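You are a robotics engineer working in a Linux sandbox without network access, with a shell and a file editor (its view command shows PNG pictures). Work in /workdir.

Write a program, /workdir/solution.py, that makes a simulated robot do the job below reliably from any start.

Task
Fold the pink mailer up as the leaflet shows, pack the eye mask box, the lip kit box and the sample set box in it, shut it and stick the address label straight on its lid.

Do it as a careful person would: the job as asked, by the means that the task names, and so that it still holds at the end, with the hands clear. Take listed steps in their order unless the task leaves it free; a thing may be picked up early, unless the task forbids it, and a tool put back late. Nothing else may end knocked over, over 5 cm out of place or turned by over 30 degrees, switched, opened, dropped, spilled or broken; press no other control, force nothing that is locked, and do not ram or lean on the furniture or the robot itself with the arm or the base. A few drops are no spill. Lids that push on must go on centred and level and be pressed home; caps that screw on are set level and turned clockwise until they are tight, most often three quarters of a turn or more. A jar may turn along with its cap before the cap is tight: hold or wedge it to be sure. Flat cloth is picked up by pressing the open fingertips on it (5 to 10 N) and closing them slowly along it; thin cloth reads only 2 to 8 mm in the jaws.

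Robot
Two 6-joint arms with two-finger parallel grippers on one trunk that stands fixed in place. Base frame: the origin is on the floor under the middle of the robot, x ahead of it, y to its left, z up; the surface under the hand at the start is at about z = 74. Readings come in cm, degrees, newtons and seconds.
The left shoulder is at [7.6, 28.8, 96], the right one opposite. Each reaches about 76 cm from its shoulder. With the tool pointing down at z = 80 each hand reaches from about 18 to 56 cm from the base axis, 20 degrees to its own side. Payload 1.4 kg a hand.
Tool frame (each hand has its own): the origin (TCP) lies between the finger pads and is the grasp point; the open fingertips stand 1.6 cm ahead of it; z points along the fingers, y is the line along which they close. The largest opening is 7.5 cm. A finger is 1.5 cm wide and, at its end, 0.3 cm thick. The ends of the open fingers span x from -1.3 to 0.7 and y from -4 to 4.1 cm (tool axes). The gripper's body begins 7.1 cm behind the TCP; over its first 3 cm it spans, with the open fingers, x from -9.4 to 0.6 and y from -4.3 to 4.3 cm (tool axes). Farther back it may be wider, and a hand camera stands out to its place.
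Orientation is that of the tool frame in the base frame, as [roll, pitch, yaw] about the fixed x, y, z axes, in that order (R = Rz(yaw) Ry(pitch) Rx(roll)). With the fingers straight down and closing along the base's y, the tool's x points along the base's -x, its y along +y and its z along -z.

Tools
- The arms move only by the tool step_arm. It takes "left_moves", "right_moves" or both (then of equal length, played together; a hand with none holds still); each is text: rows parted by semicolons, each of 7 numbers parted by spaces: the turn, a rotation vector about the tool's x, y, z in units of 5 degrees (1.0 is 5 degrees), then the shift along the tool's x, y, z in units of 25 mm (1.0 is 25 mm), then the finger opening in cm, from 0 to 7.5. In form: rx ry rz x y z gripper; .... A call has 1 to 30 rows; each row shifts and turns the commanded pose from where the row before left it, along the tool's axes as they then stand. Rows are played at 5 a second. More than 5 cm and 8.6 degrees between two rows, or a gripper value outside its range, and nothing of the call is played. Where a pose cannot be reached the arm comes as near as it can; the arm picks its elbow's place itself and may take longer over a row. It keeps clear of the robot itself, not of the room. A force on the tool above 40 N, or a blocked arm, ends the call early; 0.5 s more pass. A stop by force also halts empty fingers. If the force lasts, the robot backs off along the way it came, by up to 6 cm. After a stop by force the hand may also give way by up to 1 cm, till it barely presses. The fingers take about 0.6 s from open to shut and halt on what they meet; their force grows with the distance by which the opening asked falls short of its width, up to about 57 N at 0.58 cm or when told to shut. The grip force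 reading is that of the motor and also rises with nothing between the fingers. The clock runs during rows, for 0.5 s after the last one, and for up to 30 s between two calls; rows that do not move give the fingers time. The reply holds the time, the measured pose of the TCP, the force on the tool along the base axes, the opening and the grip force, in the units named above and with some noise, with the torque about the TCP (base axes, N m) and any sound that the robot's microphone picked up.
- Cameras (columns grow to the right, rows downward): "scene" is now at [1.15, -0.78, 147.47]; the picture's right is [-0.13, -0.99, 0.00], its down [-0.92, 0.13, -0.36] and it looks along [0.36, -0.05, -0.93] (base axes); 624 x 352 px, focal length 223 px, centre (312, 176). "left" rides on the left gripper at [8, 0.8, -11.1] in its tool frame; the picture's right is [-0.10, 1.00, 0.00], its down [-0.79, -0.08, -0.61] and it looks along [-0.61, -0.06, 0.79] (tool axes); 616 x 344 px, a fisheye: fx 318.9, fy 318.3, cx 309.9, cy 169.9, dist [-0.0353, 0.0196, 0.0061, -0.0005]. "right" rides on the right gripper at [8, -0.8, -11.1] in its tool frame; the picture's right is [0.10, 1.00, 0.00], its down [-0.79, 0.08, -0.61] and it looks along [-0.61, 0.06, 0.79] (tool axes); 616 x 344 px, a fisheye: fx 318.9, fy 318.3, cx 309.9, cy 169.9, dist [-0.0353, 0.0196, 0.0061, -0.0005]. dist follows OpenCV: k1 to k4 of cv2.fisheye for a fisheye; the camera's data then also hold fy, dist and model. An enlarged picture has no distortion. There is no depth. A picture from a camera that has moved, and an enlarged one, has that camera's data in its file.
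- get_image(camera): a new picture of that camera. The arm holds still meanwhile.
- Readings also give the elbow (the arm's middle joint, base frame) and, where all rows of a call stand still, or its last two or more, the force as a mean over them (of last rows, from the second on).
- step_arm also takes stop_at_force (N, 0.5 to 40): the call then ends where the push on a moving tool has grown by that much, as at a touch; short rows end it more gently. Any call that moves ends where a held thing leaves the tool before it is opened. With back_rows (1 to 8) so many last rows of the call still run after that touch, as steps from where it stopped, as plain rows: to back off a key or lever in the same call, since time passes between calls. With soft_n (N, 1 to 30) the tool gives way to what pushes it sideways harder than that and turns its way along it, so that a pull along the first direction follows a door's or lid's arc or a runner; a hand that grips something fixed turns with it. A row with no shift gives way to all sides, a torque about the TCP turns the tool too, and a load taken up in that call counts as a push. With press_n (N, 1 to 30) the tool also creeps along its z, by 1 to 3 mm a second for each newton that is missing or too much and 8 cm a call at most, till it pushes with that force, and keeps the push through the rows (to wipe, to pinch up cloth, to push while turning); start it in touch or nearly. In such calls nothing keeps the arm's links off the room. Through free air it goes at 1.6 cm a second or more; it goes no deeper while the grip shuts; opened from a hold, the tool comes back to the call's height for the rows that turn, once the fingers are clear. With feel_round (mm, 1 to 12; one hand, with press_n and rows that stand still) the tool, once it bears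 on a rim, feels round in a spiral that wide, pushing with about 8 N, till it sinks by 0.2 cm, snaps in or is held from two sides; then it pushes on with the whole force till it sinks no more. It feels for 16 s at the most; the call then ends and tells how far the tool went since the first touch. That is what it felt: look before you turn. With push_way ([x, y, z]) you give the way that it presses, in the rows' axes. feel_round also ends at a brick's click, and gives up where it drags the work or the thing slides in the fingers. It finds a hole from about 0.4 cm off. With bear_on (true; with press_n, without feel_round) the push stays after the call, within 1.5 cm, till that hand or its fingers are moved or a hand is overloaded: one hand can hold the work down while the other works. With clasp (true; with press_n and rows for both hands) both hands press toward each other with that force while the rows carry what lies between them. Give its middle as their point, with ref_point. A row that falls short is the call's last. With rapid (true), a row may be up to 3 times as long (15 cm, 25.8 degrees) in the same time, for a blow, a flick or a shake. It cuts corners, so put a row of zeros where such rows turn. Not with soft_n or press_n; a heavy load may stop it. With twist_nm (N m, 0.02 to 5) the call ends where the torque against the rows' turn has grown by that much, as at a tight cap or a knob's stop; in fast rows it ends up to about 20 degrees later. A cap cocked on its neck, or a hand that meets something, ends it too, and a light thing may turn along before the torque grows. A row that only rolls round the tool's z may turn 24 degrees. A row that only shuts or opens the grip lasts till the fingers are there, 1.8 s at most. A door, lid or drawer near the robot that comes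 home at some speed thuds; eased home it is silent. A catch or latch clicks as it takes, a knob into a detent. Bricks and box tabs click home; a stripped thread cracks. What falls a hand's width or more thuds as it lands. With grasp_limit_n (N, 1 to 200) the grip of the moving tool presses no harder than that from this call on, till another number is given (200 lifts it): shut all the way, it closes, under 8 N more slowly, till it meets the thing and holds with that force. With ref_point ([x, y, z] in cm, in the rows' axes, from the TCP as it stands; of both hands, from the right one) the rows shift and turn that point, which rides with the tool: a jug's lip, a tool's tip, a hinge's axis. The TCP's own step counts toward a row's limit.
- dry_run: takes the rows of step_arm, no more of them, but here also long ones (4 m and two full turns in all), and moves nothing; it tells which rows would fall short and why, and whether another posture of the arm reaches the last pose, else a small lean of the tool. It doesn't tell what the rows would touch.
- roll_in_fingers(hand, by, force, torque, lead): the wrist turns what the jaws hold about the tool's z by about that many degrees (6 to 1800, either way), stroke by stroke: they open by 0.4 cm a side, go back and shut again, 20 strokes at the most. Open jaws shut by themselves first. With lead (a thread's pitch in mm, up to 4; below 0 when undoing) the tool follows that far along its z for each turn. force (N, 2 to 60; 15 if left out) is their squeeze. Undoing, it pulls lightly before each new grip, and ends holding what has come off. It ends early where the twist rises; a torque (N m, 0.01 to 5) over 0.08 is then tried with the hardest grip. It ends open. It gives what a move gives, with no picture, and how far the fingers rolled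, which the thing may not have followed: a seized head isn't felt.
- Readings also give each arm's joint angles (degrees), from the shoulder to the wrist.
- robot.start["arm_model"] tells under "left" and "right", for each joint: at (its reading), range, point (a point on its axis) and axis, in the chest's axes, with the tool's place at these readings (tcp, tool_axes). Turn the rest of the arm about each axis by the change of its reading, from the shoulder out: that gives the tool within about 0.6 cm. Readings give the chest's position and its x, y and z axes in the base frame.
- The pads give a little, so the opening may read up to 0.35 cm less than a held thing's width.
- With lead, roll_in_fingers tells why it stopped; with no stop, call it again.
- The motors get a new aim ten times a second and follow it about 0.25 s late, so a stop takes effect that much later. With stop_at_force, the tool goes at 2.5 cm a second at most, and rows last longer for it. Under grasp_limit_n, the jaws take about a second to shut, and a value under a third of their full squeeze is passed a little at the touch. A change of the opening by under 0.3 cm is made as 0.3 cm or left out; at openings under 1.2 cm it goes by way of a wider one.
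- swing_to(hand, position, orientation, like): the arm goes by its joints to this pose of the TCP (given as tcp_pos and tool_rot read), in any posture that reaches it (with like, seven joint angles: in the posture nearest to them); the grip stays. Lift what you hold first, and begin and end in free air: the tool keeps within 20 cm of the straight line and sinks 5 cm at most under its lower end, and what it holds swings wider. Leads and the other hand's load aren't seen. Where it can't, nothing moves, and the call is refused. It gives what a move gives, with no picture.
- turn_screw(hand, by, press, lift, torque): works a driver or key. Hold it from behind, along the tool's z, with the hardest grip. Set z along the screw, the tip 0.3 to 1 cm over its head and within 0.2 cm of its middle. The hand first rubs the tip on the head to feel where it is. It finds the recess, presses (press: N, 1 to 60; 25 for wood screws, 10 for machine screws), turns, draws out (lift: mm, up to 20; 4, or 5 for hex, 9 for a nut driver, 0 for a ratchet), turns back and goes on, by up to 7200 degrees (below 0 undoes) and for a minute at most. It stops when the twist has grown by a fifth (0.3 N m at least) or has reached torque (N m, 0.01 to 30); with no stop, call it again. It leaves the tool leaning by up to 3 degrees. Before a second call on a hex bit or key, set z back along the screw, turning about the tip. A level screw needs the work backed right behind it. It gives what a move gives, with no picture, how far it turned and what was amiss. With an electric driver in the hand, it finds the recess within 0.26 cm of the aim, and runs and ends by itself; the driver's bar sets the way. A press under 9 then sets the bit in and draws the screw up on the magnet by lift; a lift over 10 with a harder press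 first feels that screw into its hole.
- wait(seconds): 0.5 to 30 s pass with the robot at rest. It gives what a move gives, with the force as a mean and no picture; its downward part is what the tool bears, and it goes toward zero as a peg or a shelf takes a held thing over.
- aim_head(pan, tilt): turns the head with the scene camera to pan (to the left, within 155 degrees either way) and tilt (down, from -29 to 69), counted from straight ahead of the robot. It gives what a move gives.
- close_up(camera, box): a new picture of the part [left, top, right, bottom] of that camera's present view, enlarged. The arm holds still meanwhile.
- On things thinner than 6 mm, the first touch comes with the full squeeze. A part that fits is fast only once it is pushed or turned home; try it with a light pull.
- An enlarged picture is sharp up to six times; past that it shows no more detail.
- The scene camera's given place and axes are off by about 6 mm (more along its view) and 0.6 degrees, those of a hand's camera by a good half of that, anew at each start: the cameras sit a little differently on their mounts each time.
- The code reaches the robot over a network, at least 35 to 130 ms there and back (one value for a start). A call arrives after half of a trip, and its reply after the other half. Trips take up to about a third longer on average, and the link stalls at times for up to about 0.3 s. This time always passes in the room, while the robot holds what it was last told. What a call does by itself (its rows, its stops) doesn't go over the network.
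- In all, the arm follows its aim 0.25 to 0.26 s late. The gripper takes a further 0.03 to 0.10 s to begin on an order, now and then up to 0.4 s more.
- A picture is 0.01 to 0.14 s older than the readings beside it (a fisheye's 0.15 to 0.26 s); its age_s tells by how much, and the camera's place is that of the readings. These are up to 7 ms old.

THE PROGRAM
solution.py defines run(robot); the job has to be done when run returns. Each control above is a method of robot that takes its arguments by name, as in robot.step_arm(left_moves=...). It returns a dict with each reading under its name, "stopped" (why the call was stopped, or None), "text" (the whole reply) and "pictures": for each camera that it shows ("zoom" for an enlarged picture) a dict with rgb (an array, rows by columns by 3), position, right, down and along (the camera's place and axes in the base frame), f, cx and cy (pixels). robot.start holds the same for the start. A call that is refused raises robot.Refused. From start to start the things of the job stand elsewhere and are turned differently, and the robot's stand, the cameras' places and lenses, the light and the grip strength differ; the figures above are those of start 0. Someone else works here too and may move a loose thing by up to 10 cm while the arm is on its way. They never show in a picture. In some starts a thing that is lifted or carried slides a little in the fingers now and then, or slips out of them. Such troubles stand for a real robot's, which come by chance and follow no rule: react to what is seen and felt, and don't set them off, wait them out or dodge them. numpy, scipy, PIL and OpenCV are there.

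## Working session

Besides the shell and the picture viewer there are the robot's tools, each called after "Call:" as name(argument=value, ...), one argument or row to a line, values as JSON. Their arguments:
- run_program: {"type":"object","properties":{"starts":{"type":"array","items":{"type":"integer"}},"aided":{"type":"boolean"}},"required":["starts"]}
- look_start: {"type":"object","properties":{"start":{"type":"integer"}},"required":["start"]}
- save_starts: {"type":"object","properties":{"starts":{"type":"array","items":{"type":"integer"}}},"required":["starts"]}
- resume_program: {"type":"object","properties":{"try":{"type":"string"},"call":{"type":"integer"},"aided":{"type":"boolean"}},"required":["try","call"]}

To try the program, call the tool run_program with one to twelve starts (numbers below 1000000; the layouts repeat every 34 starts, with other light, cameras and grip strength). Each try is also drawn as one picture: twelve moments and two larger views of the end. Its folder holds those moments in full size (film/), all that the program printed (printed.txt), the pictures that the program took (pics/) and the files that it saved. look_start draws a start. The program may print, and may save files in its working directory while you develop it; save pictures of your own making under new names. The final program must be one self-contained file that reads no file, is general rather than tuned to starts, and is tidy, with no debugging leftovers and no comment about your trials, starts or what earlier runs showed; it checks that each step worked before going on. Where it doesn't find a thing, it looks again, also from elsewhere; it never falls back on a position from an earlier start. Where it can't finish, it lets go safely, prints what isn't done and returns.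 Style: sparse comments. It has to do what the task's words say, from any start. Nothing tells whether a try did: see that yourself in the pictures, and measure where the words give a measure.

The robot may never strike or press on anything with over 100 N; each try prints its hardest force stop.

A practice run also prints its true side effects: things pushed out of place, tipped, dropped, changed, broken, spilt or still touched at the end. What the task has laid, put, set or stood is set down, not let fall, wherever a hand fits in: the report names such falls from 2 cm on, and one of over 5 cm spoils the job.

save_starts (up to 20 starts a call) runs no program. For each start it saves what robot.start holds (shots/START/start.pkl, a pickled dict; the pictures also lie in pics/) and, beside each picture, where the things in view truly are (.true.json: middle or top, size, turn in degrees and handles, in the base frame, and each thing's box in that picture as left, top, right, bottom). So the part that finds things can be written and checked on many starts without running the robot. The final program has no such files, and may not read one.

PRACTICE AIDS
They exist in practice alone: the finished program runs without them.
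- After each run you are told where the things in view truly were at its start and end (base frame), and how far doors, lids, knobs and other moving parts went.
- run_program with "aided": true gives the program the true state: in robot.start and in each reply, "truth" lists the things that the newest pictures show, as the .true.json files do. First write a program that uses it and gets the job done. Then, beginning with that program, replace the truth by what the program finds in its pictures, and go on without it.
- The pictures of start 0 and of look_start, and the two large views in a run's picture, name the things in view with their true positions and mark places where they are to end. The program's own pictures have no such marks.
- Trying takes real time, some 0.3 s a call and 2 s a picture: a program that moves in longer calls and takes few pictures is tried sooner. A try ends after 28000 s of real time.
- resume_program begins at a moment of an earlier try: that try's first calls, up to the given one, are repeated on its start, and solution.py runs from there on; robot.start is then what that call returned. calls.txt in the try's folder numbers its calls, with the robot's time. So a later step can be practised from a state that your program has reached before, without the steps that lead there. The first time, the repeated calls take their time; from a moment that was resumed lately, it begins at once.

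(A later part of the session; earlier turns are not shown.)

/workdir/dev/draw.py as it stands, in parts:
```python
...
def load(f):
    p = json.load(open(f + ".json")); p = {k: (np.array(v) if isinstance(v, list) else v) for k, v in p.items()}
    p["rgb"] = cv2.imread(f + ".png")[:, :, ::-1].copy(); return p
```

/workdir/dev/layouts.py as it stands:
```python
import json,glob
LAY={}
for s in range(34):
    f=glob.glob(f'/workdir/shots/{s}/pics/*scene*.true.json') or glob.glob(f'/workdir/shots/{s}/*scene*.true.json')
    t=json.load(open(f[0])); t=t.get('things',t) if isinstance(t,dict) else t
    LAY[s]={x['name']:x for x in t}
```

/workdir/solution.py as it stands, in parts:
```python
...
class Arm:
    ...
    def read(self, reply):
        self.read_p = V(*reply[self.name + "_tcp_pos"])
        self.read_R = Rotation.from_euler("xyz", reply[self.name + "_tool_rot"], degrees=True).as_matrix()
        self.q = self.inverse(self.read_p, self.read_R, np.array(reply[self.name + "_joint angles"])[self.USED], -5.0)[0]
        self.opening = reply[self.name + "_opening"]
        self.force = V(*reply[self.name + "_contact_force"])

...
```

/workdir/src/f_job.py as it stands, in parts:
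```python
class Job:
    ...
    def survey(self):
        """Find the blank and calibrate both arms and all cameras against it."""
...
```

```bash
cd /workdir && for r in 034 037 039 040 053 059 060 066 068 069 073 080 083; do echo "=== $r"; f=runs/${r}_start4/solution.py; awk '/^def run\(robot\)/{p=1} p' $f; done
```

```text
=== 034
def run(robot):
    job=restore(robot,"/workdir/runs/021_start4/cal.pkl"); NCALL[0]=18; rig=job.rig; m=job.m
    L,Rt=job.left,job.right; U,W=m.R[:,0],m.R[:,1]
    RH=ori(-30,12); P=m(-4,5,0.3); gh=7
    d=-U; f=-1; R=scoop_tool(d,8,f); E=m(14.42,8.8); g=4; H=E+5.44*d+0.15*Z
    def arc(a,tilt=8,r=5.44,F=6): c,s=cs(a); return at(H+r*(-c*d+s*Z),scoop_tool(d,tilt,f),g,f,F*(cs(a/2)[0]*d-cs(a/2)[1]*Z))
    rig.move({L:[at(P+8*Z,RH,gh),at(P+1*Z,RH,gh)],Rt:[at(E-1.5*d+8*Z,R,g,f),at(E-1.5*d+1.5*Z,R,g,f)]})
    rig.go(L,at(P,RH,gh),at(P,RH,gh,push=-16*Z),speed=0.7)
    rig.go(Rt,at(E-1.0*d+0.1*Z,R,g,f),at(E-1.0*d+0.1*Z,R,g,f,-1.5*Z),at(E+0.1*Z,R,g,f,-1*Z),at(E+0.1*Z,R,g,f,-1*Z+6*d),speed=0.7)
    rig.go(Rt,*[arc(a) for a in range(4,57,4)]); tell(job,Rt,"lift",f); micro(job,Rt,f,half=40)
    rig.go(Rt,arc(45,8,6.2,0),arc(25,25,8,0),arc(3,42,7,0),speed=2); micro(job,Rt,f,half=60)
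    rig.go(Rt,arc(4,42,4.5,0),arc(15,42,3.2,0),arc(42,45,2.4,0),speed=1); tell(job,Rt,"in",f); micro(job,Rt,f,half=60)
    def ep(mm,a,th,g=0,lean=34,f=0,h=3.6): return ear_pose(mm.bent(earBR=a,back=th),"earBR",2.4,lean,g,f,h=h)
    rig.go(Rt,*[ep(m,45,0,g,0,f,2.9) for g in (3,2,1)],*[ep(m,45,0,0,0,0,2.9)]*3); tell(job,Rt,"shut")
    if Rt.opening<0.1 and robot.__class__.__name__!="Dry": return
    rig.go(L,at(P+1*Z,RH,gh),at(P+10*Z,RH,gh),job.park_pose(L))
    m1=Mailer.lying(36,1,-113); m2=Mailer.lying(39,0,-88)
    rig.go(Rt,*[ep(between(m,m1,t),45,6,0,0,0,2.9) for t in np.linspace(0,1,6)],ep(m1,42,0,0,0,0,2.9),speed=2); job.m=m1
    rig.go(Rt,ep(m1,42,0,1.5,0,0,2.9),ep(m1,42,0,1.5,0,0,2.9),ep(m1,42,0,1.5),*[ep(m1,42,0)]*4); tell(job,Rt,"regrasp"); see(job); save(job,"ear")
    def sweep(th): return ep(between(m1,m2,np.clip((th-20)/70,0,1)),np.interp(th,(0,60,90,115),(42,22,10,0)),th)
    a0=0
    for a1 in (60,100,125,140):
        rig.go(Rt,*[sweep(th) for th in np.linspace(a0,a1,7)[1:]]); a0=a1; job.m=between(m1,m2,np.clip((a1-20)/70,0,1)); tell(job,Rt,a1); see(job)
    rig.go(Rt,*[ep(m2,np.interp(th,(40,100),(18,4)),th) for th in range(130,39,-10)]); see(job)
    mp=pitched(m2,18); A=wall_pose(mp,45,6,lean=25)
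    rig.go(L,A._replace(p=A.p-7*A.R[:,2]+8*Z),A._replace(p=A.p-7*A.R[:,2])); peek(job,L); save(job,"pitched")
=== 037
def run(robot):
    job=restore(robot,"/workdir/runs/034_start4/ear.pkl"); NCALL[0]=32; rig=job.rig
    L,Rt=job.left,job.right
    m1=Mailer.lying(36,1,-113); m2=Mailer.lying(38,0,-80)
    def ep(mm,a,th,g=0,lean=34,f=0,h=3.6): return ear_pose(mm.bent(earBR=a,back=th),"earBR",2.4,lean,g,f,h=h)
    def sweep(th,g=0): return ep(between(m1,m2,np.clip((th-20)/70,0,1)),np.interp(th,(0,60,90,115),(42,22,10,0)),th,g)
    rig.go(Rt,*[sweep(th) for th in range(10,141,10)]); job.m=m2
    def probe(tag):
        see(job,tag+" max")
        rig.go(Rt,*[sweep(th) for th in range(130,79,-10)],sweep(80,3.5),sweep(80,3.5),sweep(80,3.5)); see(job,tag+" rest")
        rig.go(Rt,sweep(80,2),sweep(80),sweep(80),*[sweep(th) for th in range(90,141,10)],sweep(145))
    rig.call("wait",seconds=20); probe("20")
    rig.call("wait",seconds=30); probe("50")
    for i in range(2): rig.call("wait",seconds=30)
    probe("110")
    rig.go(Rt,sweep(148)); rig.call("wait",seconds=30); see(job,"hard max")
    rig.go(Rt,*[sweep(th) for th in range(140,79,-10)],sweep(80,3.5),sweep(80,3.5),sweep(80,3.5)); see(job,"hard rest")
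    rig.call("wait",seconds=30); see(job,"30 later"); save(job,"creep")
=== 039
def run(robot):
    job=restore(robot,"/workdir/runs/037_start4/creep.pkl"); NCALL[0]=56; rig=job.rig
    L,Rt=job.left,job.right; m1=job.m
    def ep(mm,a,th,g=0,lean=34,f=0,h=3.6): return ear_pose(mm.bent(earBR=a,back=th),"earBR",2.4,lean,g,f,h=h)
    m2=job.m=Mailer.lying(39,1,-102)
    rig.go(Rt,ep(m1,14,80,2),*[ep(m1,14,80)]*3,*[ep(between(m1,m2,t),14+10*t,80-40*t) for t in np.linspace(0,1,6)],speed=2,spin=4); see(job)
    mp=pitched(m2,28); wp=lambda g,off:wall_pose(mp,30,g,lean=32,off=off); A=wp(7,-1.5)
    rig.go(L,A.back(6).moved(6*Z).freely(),A.back(6),A,speed=2); peek(job,L)
    rig.go(L,wp(5,-1),wp(3,-.5),wp(1,0),wp(0,0),wp(0,0),wp(0,0)); tell(job,L,"H2")
    m=Mailer.lying(39,1,-96); T=np.linspace(0,1,8)
    rig.move({L:[wall_pose(pitched(between(m2,m,t),28*(1-t)),30+62*t,0,lean=32) for t in T],Rt:[ep(between(m2,m,t),24,40+50*t,1.5) for t in T]},together=True); tell(job,L,"down")
    A=Rt.goal._replace(grip=3); rig.go(Rt,A,A,A.back(6)); job.park(Rt)
    m=refit(job,m.bent(front=88,back=75,earBR=15),dict(front=4,back=8,earBR=10,wingR=8)); save(job,"h2")
    U=m.R[:,0]
    def back(a): return at(m.bent(back=72,earBR=a).on("earBR",8.98+3.5,5.9+1.4,-0.35),side_tool(m,1,45,np.interp(a,(0,130),(0,40))),0)
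    S=back(-20)
    rig.go(Rt,S.moved(6*U+6*Z).freely(),S._replace(p=S.p+4*U),S)
    for a0,a1 in ((0,90),(105,165)):
        rig.go(Rt,*[back(a) for a in range(a0,a1+1,15)],speed=2); tell(job,Rt,a1); peek(job,Rt); see(job,uvz=(4,0,3),half=20)
    rig.call("wait",seconds=10)
    rig.go(Rt,*[back(a) for a in range(150,59,-15)],back(60).moved(4*U+6*Z))
    def front(a): c,s=cs(a); return at(m(9+3.6*c+0.4*s,-5.9+3.6*s-0.6*c,3.8),side_tool(m,1,20,np.interp(a,(0,120),(10,0))),0)
    S=front(-30)
    rig.go(Rt,S.moved(8*Z).freely(),S)
    rig.go(Rt,*[front(a) for a in range(-15,181,15)],speed=2); tell(job,Rt,"front"); see(job,uvz=(4,0,3),half=20)
    rig.go(Rt,*[front(a) for a in range(165,59,-15)],front(60).moved(4*U+8*Z)); job.park(Rt); see(job,uvz=(4,0,3),half=20); save(job,"ears")
    m0=Mailer.lying(39,1,-96); m3=Mailer.lying(36,8,-90)
    way=[wall_pose(rolled(between(m0,m3,t),1,48*t),92,0,lean=32) for t in np.linspace(0,1,9)]
    rig.go(L,*way); tell(job,L); see(job); rig.call("wait",seconds=4)
    rig.go(L,*way[::-1]); see(job); save(job,"pre")
=== 040
def run(robot):
    job=restore(robot,"/workdir/runs/039_start4/ears.pkl"); NCALL[0]=81; rig=job.rig
    L,Rt=job.left,job.right; A=L.goal
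    rig.go(L,A.moved(-3*Z),A.moved(-3*Z),speed=1); tell(job,L,"press")
    A=L.pose; rig.go(L,A.opened(0),A.opened(1.5),A.opened(1.5),A.opened(1.5))
    m=refit(job,job.m.bent(front=80,back=64,earBR=88,earFR=84),dict(front=4,back=5,earBR=6,earFR=6,wingR=8))
    rig.go(L,wall_pose(m,85,1.5,lean=32),*[wall_pose(m,91,0,lean=32)]*4); tell(job,L,"H2")
    def bp(th,g): return at(m.bent(back=th,earBR=90).on("earBR",8.98+3.2,5.9+3.2),side_tool(m,1,0,35+(th-90)*0.4),g)
    S=bp(64,4); rig.go(Rt,S.back(7).freely(),S); peek(job,Rt)
    rig.go(Rt,*[bp(64,0)]*4,*[bp(th,0) for th in (72,80,88,94,94)]); see(job,"pulled",uvz=(4,0,3),half=20)
    S=bp(84,3); rig.go(Rt,bp(84,0),S,S,S.back(7)); job.park(Rt)
    m=refit(job,m.bent(front=90,back=77),dict(front=3,back=5,earBR=6,earFR=6,wingR=8)); save(job,"ready")
    m3=Mailer.lying(36,8,-90)
    way=[wall_pose(rolled(between(m,m3,t),1,50*t),92,0,lean=32) for t in np.linspace(0,1,9)]
    rig.go(L,*way); tell(job,L); see(job); rig.call("wait",seconds=4)
    rig.go(L,*way[::-1],way[0].pushing(-3*Z))
    m=refit(job,m.bent(outerR=25),dict(front=3,back=5,earBR=6,earFR=6,outerR=8,innerR=4)); save(job,"pre")
    way=roll_way(m); U=m.R[:,0]
    rig.go(Rt,way[0].moved(5*U+5*Z).freely(),way[0].moved(5*U),way[0])
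    for a,b in ((1,3),(3,5),(5,7),(7,9),(9,11),(11,13)):
        rig.go(Rt,*way[a:b],speed=1.5); tell(job,Rt,b,1); peek(job,Rt); see(job,uvz=(6,0,3),half=20)
    save(job,"rolled")
=== 053
def run(robot):
    job=restore(robot,"/workdir/runs/040_start4/ready.pkl"); NCALL[0]=92; rig=job.rig; m=job.m
    L,Rt=job.left,job.right; U=m.R[:,0]
    rig.go(L,L.goal.moved(-2.2*Z),speed=1)
    m=refit(job,m.bent(front=90),dict(front=2,back=5,earBR=6,earFR=6)); save(job,"ready")
    def P(v,z,g,l=28): return at(m(8.9,v,z),side_tool(m,1,0,l),g)
    S=P(0.9,1.9,4)
    rig.go(Rt,S.back(9).freely(),S); tell(job,Rt); peek(job,Rt)
    S=S.opened(0.2)
    rig.go(Rt,S.opened(1.5),S.opened(1.5),S,S,S,S,S); tell(job,Rt,"pinch"); print("grip",rig.reply["right_gripper_force"]); peek(job,Rt); see(job,uvz=(6,0,3),half=16)
    for F in (3,8,14,20):
        C=P(0.9,0.8,0.2).pushing(-F*Z); rig.go(Rt,C,C,C,speed=0.5); tell(job,Rt,F); print("grip",rig.reply["right_gripper_force"]); peek(job,Rt)
    see(job,uvz=(6,0,3),half=16); save(job,"dragged")
=== 059
def run(robot):
    job=restore(robot,"/workdir/runs/053_start4/ready.pkl"); NCALL[0]=94; rig=job.rig; m=job.m
    L,Rt=job.left,job.right
    def P(v,z,g,l=31): return at(m(8.9,v,z),side_tool(m,1,0,l),g)
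    S=P(1.0,2.0,4)
    rig.go(Rt,S.back(9).freely(),S)
    S=S.opened(0); rig.go(Rt,S.opened(1.5),S,S,S,S,S,grasp_limit_n=4); tell(job,Rt,"pinch")
    z=2.0; d=1.0
    for i in range(8):
        z-=d; C=P(1.0,z,0); rig.go(Rt,C,C,speed=0.5); tell(job,Rt,z)
        m1=refit(job,job.m,dict(back=6,lid=0.5),shift=0.3,spin=1)
        if m1["back"]>86: break
        d=np.clip((88-m1["back"])/12,0.2,0.6)
    A=Rt.goal; rig.go(Rt,A,A,A,A,A,grasp_limit_n=200)
    B=L.pose.opened(2); rig.go(L,B,B,B,B.back(8)); job.park(L)
    m=refit(job,job.m.bent(front=89,earBR=88,earFR=88),dict(front=2,back=2,lid=1)); save(job,"held")
    A=Rt.pose.opened(0); m1=Mailer.lying(39,-14,-90,m.angles); Q=m1.R@m.R.T
    A1=carried(A,Q,m.t,m1.t-m.t); job.m=m1
    rig.go(Rt,A.moved(1.5*Z),A1.moved(1.5*Z),A1.pushing(-5*Z),speed=1.5)
    m=refit(job,m1,dict(front=2,back=2,lid=1)); U=-m.R[:,0]
    fold_ears(job,L,-1,m)
    m=refit(job,m.bent(earBL=90,earFL=90),dict(front=2,back=2,lid=1,earBL=8,earFL=8),uvz=(-4,0,3),half=24); save(job,"leftears")
    A1=Rt.goal
    rig.go(Rt,A1.moved(4*Z),speed=1.5)
    way=roll_way(m,-1); S=way[0].moved(0.6*Z)
    rig.go(L,S.moved(4.3*U+8*Z).freely(),S.moved(4.3*U+1.5*Z),S)
    rig.move({Rt:[A1],L:[way[1]]},speed=1.0,together=True)
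    m=refit(job,m.bent(outerL=13,topL=11,innerL=10),dict(front=2,back=2,outerL=3,innerL=5)); save(job,"under")
    def P(u,z,g,t,l): return at(m(-u,-0.3,z),side_tool(m,-1,t,l),g,-1)
    way=[P(*p) for p in ((16.5,8.0,0,52,14),(13.5,10.2,1,52,16),(10.2,11.0,4,52,18),(7.8,10.4,6.5,54,20),(6.5,8.8,7,56,20),(6.5,7.2,6.6,58,20),(6.9,6.0,6,60,20))]
    for a,b in ((0,5),(5,7)):
        rig.go(L,*way[a:b],speed=1.5); tell(job,L,b,-1); peek(job,L)
    for F in (5,12):
        rig.go(L,way[-1].pushing(-F*Z)); tell(job,L,"press",-1); peek(job,L)
    save(job,"pressed")
    for p,F in (((6.9,5.1,4.0,45,22),8),((7.2,4.3,2.8,30,24),6),((7.75,3.6,1.9,15,25),4),((8.2,3.2,1.1,0,25),2),((8.5,3.2,0.6,0,25),2)):
        rig.go(L,P(*p).pushing(-F*Z),speed=1.0,spin=4); tell(job,L,p,-1); peek(job,L)
    save(job,"shut")
    C=L.pose; rig.go(L,C.opened(0.6),*[C.opened(3)]*4); peek(job,L,"open")
=== 060
def run(robot):
    job=restore(robot,"/workdir/runs/059_start4/held.pkl"); NCALL[0]=104; rig=job.rig; m=job.m
    L,Rt=job.left,job.right
    A=Rt.pose.opened(0); m1=Mailer.lying(39,-14,-88,m.angles); Q=m1.R@m.R.T
    A1=carried(A,Q,m.t,m1.t-m.t); job.m=m1
    rig.go(Rt,A.moved(1.5*Z),A1.moved(1.5*Z),A1.pushing(-5*Z),speed=1.5)
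    m=refit(job,m1,dict(front=2,back=2,lid=1)); U=-m.R[:,0]
    fold_ears(job,L,-1,m)
    m=refit(job,m.bent(earBL=90,earFL=90),dict(front=2,back=2,lid=1,earBL=8,earFL=8),uvz=(-4,0,3),half=24); save(job,"leftears")
    A1=Rt.goal
    rig.go(Rt,A1.moved(4*Z),speed=1.5)
    way=roll_way(m,-1); S=way[0].moved(0.6*Z)
    rig.go(L,S.moved(4.3*U+8*Z).freely(),S.moved(4.3*U+1.5*Z),S)
    rig.move({Rt:[A1],L:[way[1]]},speed=1.0,together=True)
    m=refit(job,m.bent(outerL=13,topL=11,innerL=10),dict(front=2,back=2,outerL=3,innerL=5)); save(job,"under")
    def P(u,z,g,t,l): return at(m(-u,-0.3,z),side_tool(m,-1,t,l),g,-1)
    way=[P(*p) for p in ((16.5,8.0,0,52,14),(13.5,10.2,1,52,16),(10.2,11.0,4,52,18),(7.8,10.4,6.5,54,20),(6.5,8.8,7,56,20),(6.5,7.2,6.6,58,20),(6.9,6.0,6,60,20))]
    for a,b in ((0,5),(5,7)):
        rig.go(L,*way[a:b],speed=1.5); tell(job,L,b,-1); peek(job,L)
    for F in (5,12):
        rig.go(L,way[-1].pushing(-F*Z)); tell(job,L,"press",-1); peek(job,L)
    save(job,"pressed")
    for p,F in (((6.9,5.1,4.0,45,22),8),((7.2,4.3,2.8,30,24),6),((7.75,3.6,1.9,15,25),4),((8.2,3.2,1.1,0,25),2),((8.5,3.2,0.6,0,25),2)):
        rig.go(L,P(*p).pushing(-F*Z),speed=1.0,spin=4); tell(job,L,p,-1); peek(job,L)
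    save(job,"shut")
    C=L.pose; rig.go(L,C.opened(0.6),*[C.opened(3)]*4); peek(job,L,"open")
=== 066
def run(robot):
    job=restore(robot,"/workdir/runs/065_start4/seated.pkl"); NCALL[0]=171; rig=job.rig; m=job.m
    L,Rt=job.left,job.right
    m=refit(job,m.bent(outerL=90,topL=85,innerL=95),dict(front=2,back=2,lid=1))
    def P(z,g): return at(m(-8.98,-0.3,z),side_tool(m,-1,0,25),g)
    rig.go(L,P(9,3),P(2.5,3),*[P(2.5,0)]*3,speed=2); tell(job,L)
    B=Rt.pose.opened(3); rig.go(Rt,B,B,B,B.back(9)); job.park(Rt)
    m=refit(job,m,dict(front=2,back=2,lid=1))
    carry(job,L,39,3,-92)
    m=refit(job,job.m,dict(front=2,back=2,lid=1)); peek(job,L); save(job,"carried")
    roll_side(job,1); save(job,"box")
=== 068
def run(robot):
    job=restore(robot,"/workdir/runs/067_start4/box.pkl"); NCALL[0]=204; rig=job.rig; m=job.m
    L,Rt=job.left,job.right
    rig.move({a:[a.pose.opened(3)]*3+[a.pose.opened(3).back(9)] for a in (L,Rt)})
    job.park(L,Rt)
    m=refit(job,m.bent(outerR=90,topR=87,innerR=93),dict(front=1,back=1,lid=2,wingL=4,wingR=6,tuck=2)); save(job,"formed")
    pack(job)
    job.park(Rt)
    m=refit(job,m,dict(lid=2,wingL=4,wingR=6,tuck=2)); save(job,"packed")
=== 069
def run(robot):
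    job=restore(robot,"/workdir/runs/068_start4/formed.pkl"); NCALL[0]=208; rig=job.rig; m=job.m
    pack(job)
    job.park(job.right)
    m=refit(job,m,dict(lid=2,wingL=4,wingR=6,tuck=2)); save(job,"packed")
=== 073
def run(robot):
    job=restore(robot,"/workdir/runs/069_start4/packed.pkl"); NCALL[0]=248; rig=job.rig; m=job.m
    L,Rt=job.left,job.right
    hold_lid(job,1); fold_wing(job,-1); fold_wing(job,1); see(job,"both",(0,3,8),22)
    rig.call("wait",seconds=1)
    rig.go(L,*[L.goal.opened(4)]*2,L.goal.opened(4).back(9),L.goal.opened(7.5).back(9).moved(6*Z),grasp_limit_n=200); see(job,"L off",(0,3,8),22)
    job.m=m=m.bent(wingL=95,wingR=172); save(job,"wings")
    phi=50
    rig.go(Rt,*[wing_pinch(m.bent(lid=a),1,0) for a in (10,20,30,40,phi)],speed=1.5,spin=5); see(job,"lowered",(0,3,8),22)
    job.m=m=m.bent(lid=phi); V0,_=vee(m,phi,112)
    def tip(a,g=7.5): return at(m.bent(tuck=a).on("tuck",-3,23.64+3.6,-0.15),V0.R,g,-1)
    rig.go(L,tip(-30).back(5).freely(),tip(-30)); peek(job,L)
    job.m=m.bent(tuck=112)
    rig.go(L,*[tip(a) for a in range(-15,46,15)],speed=1.2); tell(job,L,"45",-1); peek(job,L)
    rig.go(L,*[tip(a) for a in range(60,106,15)],V0,V0,speed=1.2); peek(job,L); see(job,"vee",(0,0,8),22)
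    save(job,"vee"); tell(job,L,"vee",-1)
    if abs(L.force[2])>9: return
    rig.go(Rt,*[Rt.goal.opened(2.2)]*2,Rt.goal.opened(2.2).back(9),grasp_limit_n=200); see(job,"R off",(0,0,8),22)
    for a in (56,62,68):
        rig.go(L,vee(m,a,112)[0],speed=0.7); tell(job,L,a,1); peek(job,L,a)
    rig.go(L,*[vee(m,70,112,7.5)[0]]*2,speed=0.7); see(job,"open",(0,0,8),22)
    def top(a): return at(m.bent(lid=a).on("lid",-3,23.64-3.6,0),V0.R,7.5,1)
    rig.go(L,top(76),top(82),top(90),top(90).pushing(-10*Z),speed=0.7); tell(job,L,"press",1); see(job,"pressed",(0,0,6),22)
< truncated lines 234-243 >
...,hold(mid,0).moved(0.8*Z),hold(m,0).moved(0.8*Z),hold(m,0),*[hold(m,a) for a in (10,20,30,40,52)],speed=1.5,spin=5)
    m=refit(job,m.bent(lid=48,back=91),dict(lid=5,tuck=2),uvz=(0,0,8),half=22); U=m.R[:,0]; W=m.R[:,1]
    phi=m["lid"]+2; m=m.bent(lid=phi); V0,_=vee(m,phi,118,r=4.0); H=Rt.goal
    def tip(a,f=2.4,g=7.5):
        mm=m.bent(tuck=a); n=mm.Rs[NAMES.index("tuck")][:,2]
        return at(mm.on("tuck",-3,23.64+np.interp(a,(50,114),(4.8,4.0)),-0.1),turn(U*np.interp(a,(0,90),(-25,0)))@V0.R,g,-1,f*n)
    rig.go(L,tip(-30,0).back(5).freely(),tip(-30,0))
    job.m=m.bent(tuck=112)
    rig.go(L,tip(-10,0),*[tip(a) for a in range(0,46,15)],speed=1.0); tell(job,L,"45",-1); peek(job,L)
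    rig.move({L:[*[tip(a) for a in range(60,106,15)],tip(114,2.4,V0.grip+0.6)],Rt:[H.pushing(-1.0*W-2*Z)]},speed=1.0); tell(job,L,"114",-1); peek(job,L)
    rig.go(L,V0.pushing(1.5*W),speed=1.0); peek(job,L); m2=refit(job,m.bent(tuck=112),dict(lid=5,tuck=6),uvz=(0,0,8),half=22)
    save(job,"vee"); tell(job,L,"vee",-1); job.m=m
    if truth(rig.reply).get("tuck",0)<80: return
    for a in (56,61,66):
        Q=turn(U*(a-phi)); c=m(0,5.9,6.44)
        rig.move({L:[vee(m,a,118,r=4)[0].pushing(1.5*W)],Rt:[carried(H,Q,c).pushing(-1.0*W-2*Z)]},speed=0.7,together=True); tell(job,L,a,1); tell(job,Rt); peek(job,L,a)
    see(job,"in",(0,0,8),22); save(job,"in")
    rig.grip(Rt,1.8); rig.go(Rt,Rt.goal.back(9)); see(job,"R off",(0,0,8),22)
    P=vee(m,68,114,7.5,r=4)[0]
    rig.go(L,P,P,speed=0.7); peek(job,L,"open")
    def top(a): return at(m.bent(lid=a).on("lid",-3,23.64-4,0),V0.R,7.5,1)
    rig.go(L,top(76),top(82),top(88),top(88).pushing(-8*Z),speed=0.7); tell(job,L,"press",1); see(job,"pressed",(0,0,6),22)
    rig.go(L,top(90).moved(7*Z)); job.park(L); see(job,"end",(0,0,6),22)
    job.m=m.bent(lid=90,tuck=90); save(job,"shut")
=== 083
def run(robot):
    job=restore(robot,"/workdir/runs/080_start4/shut.pkl"); NCALL[0]=291; rig=job.rig
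    L,Rt=job.left,job.right
    job.park(Rt)
    m=refit(job,Mailer.lying(43.8,3.9,-86,{**job.m.angles,"lid":91}),{},uvz=(0,0,4),half=22); U=m.R[:,0]; W=m.R[:,1]
    label=Label(V(38.5,32,81.5),rz(-111)); A=(42,-1); beta=40
    for back in (7,3):
        P=label_pose(label.raised(beta,-2.2),*A,4).back(back).moved((back-3)*Z)
        rig.go(L,P.freely(),P); v=rig.hand_view(L)
        if v: label,share=fit_label(v,label,rise=0.5); print(label.centre,bearing(label.R[:,0]),share)
    held=label.raised(beta,-2.2)
    P=label_pose(held,*A,4); rig.go(L,P.back(1.5).moved(-0.7*Z),P.moved(-0.7*Z),P,speed=1); rig.hand_view(L)
    print(rig.grip(L,0,20)); rig.scene_view(label.centre,14); print(ltruth(job))
    G=L.pose.opened(0); P=P.opened(0)
    rig.go(L,*[P.moved(label(0,0.15*up,up)-label.centre) for up in (2,5,9)],speed=1)
    def hand(l):
        Q=l.R@held.R.T; return carried(G,Q,held.centre,l.centre-held.centre)
    goal=Label(m(1.5,0.1,6.55),m.R); hover=goal.raised(38,4.75); hover=hover._replace(centre=hover.centre+2*Z)
    rig.go(L,hand(hover).moved(4*Z),hand(hover),speed=2)
    for i in range(2):
        v=see(job,"hover",(0,0,7),16); now=L.pose; Q=now.R@G.R.T; exp=Label(now.p+Q@(held.centre-G.p),Q@held.R).raised(4,-3.5)
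        if v:
            seen,share=fit_label(v,exp); dlabel(v,seen,f"lab{i}.png"); print("in hand",(seen.centre-exp.centre)@exp.R,rotvec(exp.R.T@seen.R),share,ltruth(job))
            held,G=seen.raised(-4,-3.5),now.opened(0)
        rig.go(L,hand(hover),speed=1)
    save(job,"hover")
    def lay(a,b):
        chord=goal.raised(a,4.75); tip=chord(0,-3.55+0.004*abs(b-a))
        R=goal.R@rx(-b); return hand(Label(tip+R@V(0,3.55,0),R))
    for a,b in ((42,38),(32,38),(22,38),(13,36),(7,35)):
        rig.go(L,lay(a,b),speed=0.7); see(job,a,(0,0,7),16); print(ltruth(job),L.force)
    def dab(y): return at(goal(0.8,y),ori(bearing(W)+65,25),0)
    rig.go(Rt,dab(1).moved(6*Z+3*U).freely(),dab(1).moved(1*Z),dab(1).pushing(-7*Z),speed=1.5); tell(job,Rt); see(job,"held",(0,0,7),16); save(job,"laid")
    rig.grip(L,1.2); see(job,"open",(0,0,7),16); print(ltruth(job),L.force)
    rig.go(L,L.goal.moved(-2.5*W),speed=0.6); see(job,"back",(0,0,7),16); print(ltruth(job),L.force)
    rig.go(L,L.goal.back(6)); job.park(L); see(job,"gone",(0,0,7),16); print(ltruth(job),L.force)
    way=[dab(1).moved(1.2*Z)]
    for y in (2.1,3.2,4.2,0,-1.1,-2.2,-3.2,-4.2): way+=[dab(y).moved(1.2*Z),dab(y).pushing(-7*Z),dab(y).pushing(-7*Z),dab(y).moved(1.2*Z)]
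    rig.go(Rt,*way,way[-1].moved(6*Z)); job.park(Rt); v=see(job,"end",(0,0,7),16); print(ltruth(job)); save(job,"done")
    if v: seen,share=fit_label(v,goal); print("final",m.local(seen.centre),rotvec(m.R.T@seen.R),share)
```

```bash
cd /workdir && awk '/^def hold_lid/{p=1} /^def run\(robot\)/{p=0} p' runs/073_start4/solution.py; echo ======; awk '/^def run\(robot\)/{p=1} p' runs/080_start4/solution.py | head -8; python - <<'E'
exec(open('dev/layouts.py').read())
for s in range(34):
    L=LAY[s]; f=lambda n:(f"({L[n]['centre'][0]:.0f},{L[n]['centre'][1]:.0f},{L[n]['yaw']:.0f})" if n in L else "-")
    print(s,*[f(n) for n in ("pink mailer","address label","mailer leaflet","eye mask box","lip kit box","sample set box")],[n for n in L if not n.startswith("pink mailer") and n not in ("address label","mailer leaflet","eye mask box","lip kit box","sample set box")])
E
```

```text
def hold_lid(job,k):
    arm=job.right if k>0 else job.left; m=job.m; P=lid_pose(m,k,7,2.6,30,5,-0.3)
    job.rig.go(arm,P.back(11).freely(),P,lid_pose(m,k,7,2.6,30,2.5))
    job.rig.grip(arm,0); tell(job,arm,"hold lid")
def wing_pinch(m,k,grip): return lid_pose(m,k,5.0,2.6,12,grip,0.35) if k>0 else lid_pose(m,k,6.8,3.6,30,grip,0.35)
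def fold_wing(job,k):
    rig=job.rig; arm=job.right if k>0 else job.left; m=job.m; wing="wingR" if k>0 else "wingL"
    P=wing_pinch(m,k,1.8); s=(m.local(P.p+P.R@TIP))[2]-6.45+0.5
    def tip(a,g,r=3.6): return at(m.bent(**{wing:a}).on(wing,k*(8.18+r),12.19+s,-0.3),P.R,g,k)
    if arm.grip==0: rig.grip(arm,4); rig.go(arm,arm.goal.back(10))
    rig.go(arm,tip(-40,7.5).back(6).freely(),tip(-40,7.5))
    rig.go(arm,*[tip(a,7.5) for a in range(-20,141,20)],tip(155,7.5,4.0),tip(160,2.4,3.8),P,speed=1.5)
    rig.grip(arm,0,30); tell(job,arm,"wing"); peek(job,arm,"pinched")
def vee(m,phi,theta,grip=None,r=3.6,u=-3.0,lean=20):
    """the left hand across the tuck's crease"""
    mm=m.bent(lid=phi,tuck=theta); a,b=mm.on("lid",u,23.64-r,0),mm.on("tuck",u,23.64+r,0)
    y=unit(b-a); z=np.cross(m.R[:,0],y); c,s=cs(lean)
    R=tool(c*z+s*m.R[:,0],-y)
    return at(a,R,np.linalg.norm(b-a) if grip is None else grip,1),b
======
def run(robot):
    job=restore(robot,"/workdir/runs/073_start4/wings.pkl"); NCALL[0]=264; rig=job.rig; m=job.m
    L,Rt=job.left,job.right
    m0=m; m=Mailer.lying(42,5,-78,m.angles)
    def hold(m,a): return lid_pose(m.bent(lid=a),1,5.0,2.6,12,0,0.35)
    mid=between(m0,m,0.5).bent(**m.angles)
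    rig.go(Rt,hold(m0,0).moved(0.8*Z),hold(mid,0).moved(0.8*Z),hold(m,0).moved(0.8*Z),hold(m,0),*[hold(m,a) for a in (10,20,30,40,52)],speed=1.5,spin=5)
    m=refit(job,m.bent(lid=48,back=91),dict(lid=5,tuck=2),uvz=(0,0,8),half=22); U=m.R[:,0]; W=m.R[:,1]
0 (31,7,-103) (21,39,-83) - (32,-27,145) (26,-44,-168) (51,-23,-83) []
1 (44,12,-94) (38,45,-112) - (36,-21,-5) (53,-34,164) (54,-12,-136) []
2 (38,-0,-75) (47,41,-82) - (32,-23,-128) (46,-30,-76) (67,-17,161) []
3 (42,3,124) (30,32,-87) - (24,-31,8) (45,-27,-180) (55,-25,-53) []
4 (37,-5,-91) (39,32,-111) (63,36,-90) (46,-43,-52) (29,-38,-45) (51,-26,76) ['label feeder']
5 (33,-2,-109) (31,36,-103) - (24,-36,22) (36,-30,-155) (53,-34,-57) []
6 (24,6,-94) (30,43,-116) - (40,-33,-136) (24,-39,-130) (33,-16,48) []
7 (31,11,-86) (40,49,-55) - (52,-9,-11) (30,-30,-5) (46,-24,-78) []
8 (47,-5,-7) (37,44,-91) - (31,-37,-133) (45,-32,125) (35,-22,162) []
9 (44,5,-77) (44,50,-95) - (36,-18,75) (49,-35,86) (58,-30,117) []
10 (34,20,-98) (35,56,-57) - (31,-13,109) (32,-26,-60) (55,-2,85) []
11 (32,9,-102) (25,46,-114) - (34,-26,163) (39,-15,-117) (58,-20,-55) []
12 (39,6,-127) (24,45,-78) - (32,-35,-57) (46,-26,126) (32,-23,-89) []
13 (41,2,-96) (40,36,-91) (62,40,-89) (38,-35,92) (47,-30,76) (56,-31,-32) ['label feeder']
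14 (36,6,-109) (45,47,-76) - (32,-29,-92) (56,-36,-119) (47,-22,94) []
15 (36,5,-76) (33,38,-75) - (37,-26,-53) (51,-26,109) (56,-16,99) []
16 (38,2,-108) (33,37,-114) - (42,-28,6) (44,-39,-135) (62,-21,-142) []
17 (41,7,-66) (40,46,-56) - (37,-19,92) (62,-13,-64) (59,-24,10) []
18 (34,-5,-96) (29,32,-53) - (49,-32,175) (36,-50,131) (28,-38,145) []
19 (42,10,-98) (39,47,-83) - (54,-14,94) (43,-39,141) (35,-23,-170) []
20 (41,10,-104) (47,39,-87) - (49,-20,-33) (38,-43,-147) (54,-29,179) ['label feeder']
21 (40,-8,-91) (47,31,-76) - (45,-43,-47) (52,-28,-44) (63,-27,-10) []
22 (36,2,-107) (41,33,-60) - (26,-28,-86) (37,-47,174) (37,-34,27) []
23 (40,3,-83) (30,33,-54) - (34,-31,-110) (35,-45,-157) (50,-29,48) []
24 (34,9,-120) (34,50,-67) - (35,-24,118) (30,-38,23) (54,-21,42) []
25 (38,12,-115) (32,46,-105) - (31,-30,-85) (62,-12,-166) (42,-24,-168) []
26 (40,-3,-104) (35,40,-58) - (54,-32,105) (42,-44,-42) (27,-35,-44) []
27 (38,16,-99) (37,50,-101) - (49,-7,-161) (32,-20,-113) (62,-26,149) []
28 (37,-3,-146) (27,40,-120) - (25,-34,165) (43,-38,-53) (35,-34,-89) []
29 (28,22,-104) (28,56,-119) - (25,-15,-15) (52,-25,41) (41,-12,-42) []
30 (40,3,-101) (49,36,-64) - (63,-18,13) (62,-38,35) (52,-30,-93) []
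31 (32,-7,-84) (28,41,-98) - (27,-36,-41) (55,-41,-113) (59,-26,40) []
32 (38,-10,4) (32,38,-90) - (30,-41,5) (49,-30,-54) (35,-30,167) []
33 (36,11,-106) (29,40,-58) - (60,-13,-96) (27,-39,-107) (32,-27,175) []
```

View /workdir/start0/pics/000_scene.png

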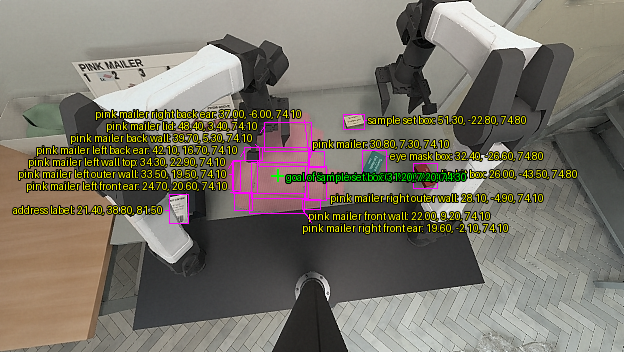

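```bash
cd /workdir && cat > dev/t.py <<'E'
import pickle,cv2,numpy as np
S=[0,2,3,6,8,10,12,18,21,29,30,32]
ims=[]
for s in S:
    d=pickle.load(open(f'runs/084_start{s}/survey.pkl','rb'))
    im=np.ascontiguousarray(d['pics'][0]['rgb'][:,:,::-1]).copy(); cv2.putText(im,str(s),(5,20),0,0.7,(0,0,255),2); ims.append(im)
    T=d['truth']
    print(s,{k:(v['centre'],v['yaw'],v['size'],v['tilt']) for k,v in T.items() if k in('mailer leaflet','label feeder','address label')})
cv2.imwrite('m1.png',np.vstack([np.hstack(ims[i:i+3]) for i in range(0,12,3)]))
E
python dev/t.py
```

```text
0 {'address label': ([21.4, 38.8, 81.5], -83.0, [7.0, 9.5, 0.0], 0), 'label feeder': ([24.9, 39.2, 77.7], -83.0, [12.0, 11.8, 7.5], 0)}
2 {'address label': ([47.1, 41.1, 81.5], -82.0, [7.0, 9.5, 0.0], 0)}
3 {'address label': ([29.7, 32.4, 81.5], -87.0, [7.0, 9.5, 0.0], 0), 'label feeder': ([33.3, 32.7, 77.7], -87.0, [12.0, 11.8, 7.5], 0)}
6 {'address label': ([30.5, 43.0, 81.5], -116.0, [7.0, 9.5, 0.0], 0), 'label feeder': ([33.7, 41.5, 77.7], -116.0, [12.0, 11.8, 7.5], 0)}
8 {'address label': ([37.2, 43.9, 81.5], -91.0, [7.0, 9.5, 0.0], 0), 'label feeder': ([40.7, 43.9, 77.7], -91.0, [12.0, 11.8, 7.5], 0)}
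10 {'address label': ([34.7, 56.2, 81.5], -57.0, [7.0, 9.5, 0.0], 0), 'label feeder': ([37.7, 58.1, 77.7], -57.0, [12.0, 11.8, 7.5], 0)}
12 {'address label': ([23.9, 45.1, 81.5], -78.0, [7.0, 9.5, 0.0], 0), 'label feeder': ([27.3, 45.8, 77.7], -78.0, [12.0, 11.8, 7.5], 0)}
18 {'address label': ([29.2, 32.2, 81.5], -53.0, [7.0, 9.5, 0.0], 0), 'label feeder': ([32.0, 34.3, 77.7], -53.0, [12.0, 11.8, 7.5], 0)}
21 {'address label': ([47.4, 30.6, 81.5], -76.0, [7.0, 9.5, 0.0], 0)}
29 {'address label': ([28.1, 56.1, 81.5], -119.0, [7.0, 9.5, 0.0], 0), 'label feeder': ([31.2, 54.3, 77.7], -119.0, [12.0, 11.8, 7.5], 0)}
30 {'address label': ([48.7, 35.8, 81.5], -64.0, [7.0, 9.5, 0.0], 0)}
32 {'address label': ([31.6, 38.2, 81.5], -90.0, [7.0, 9.5, 0.0], 0), 'label feeder': ([35.1, 38.2, 77.7], -90.0, [12.0, 11.8, 7.5], 0)}
```

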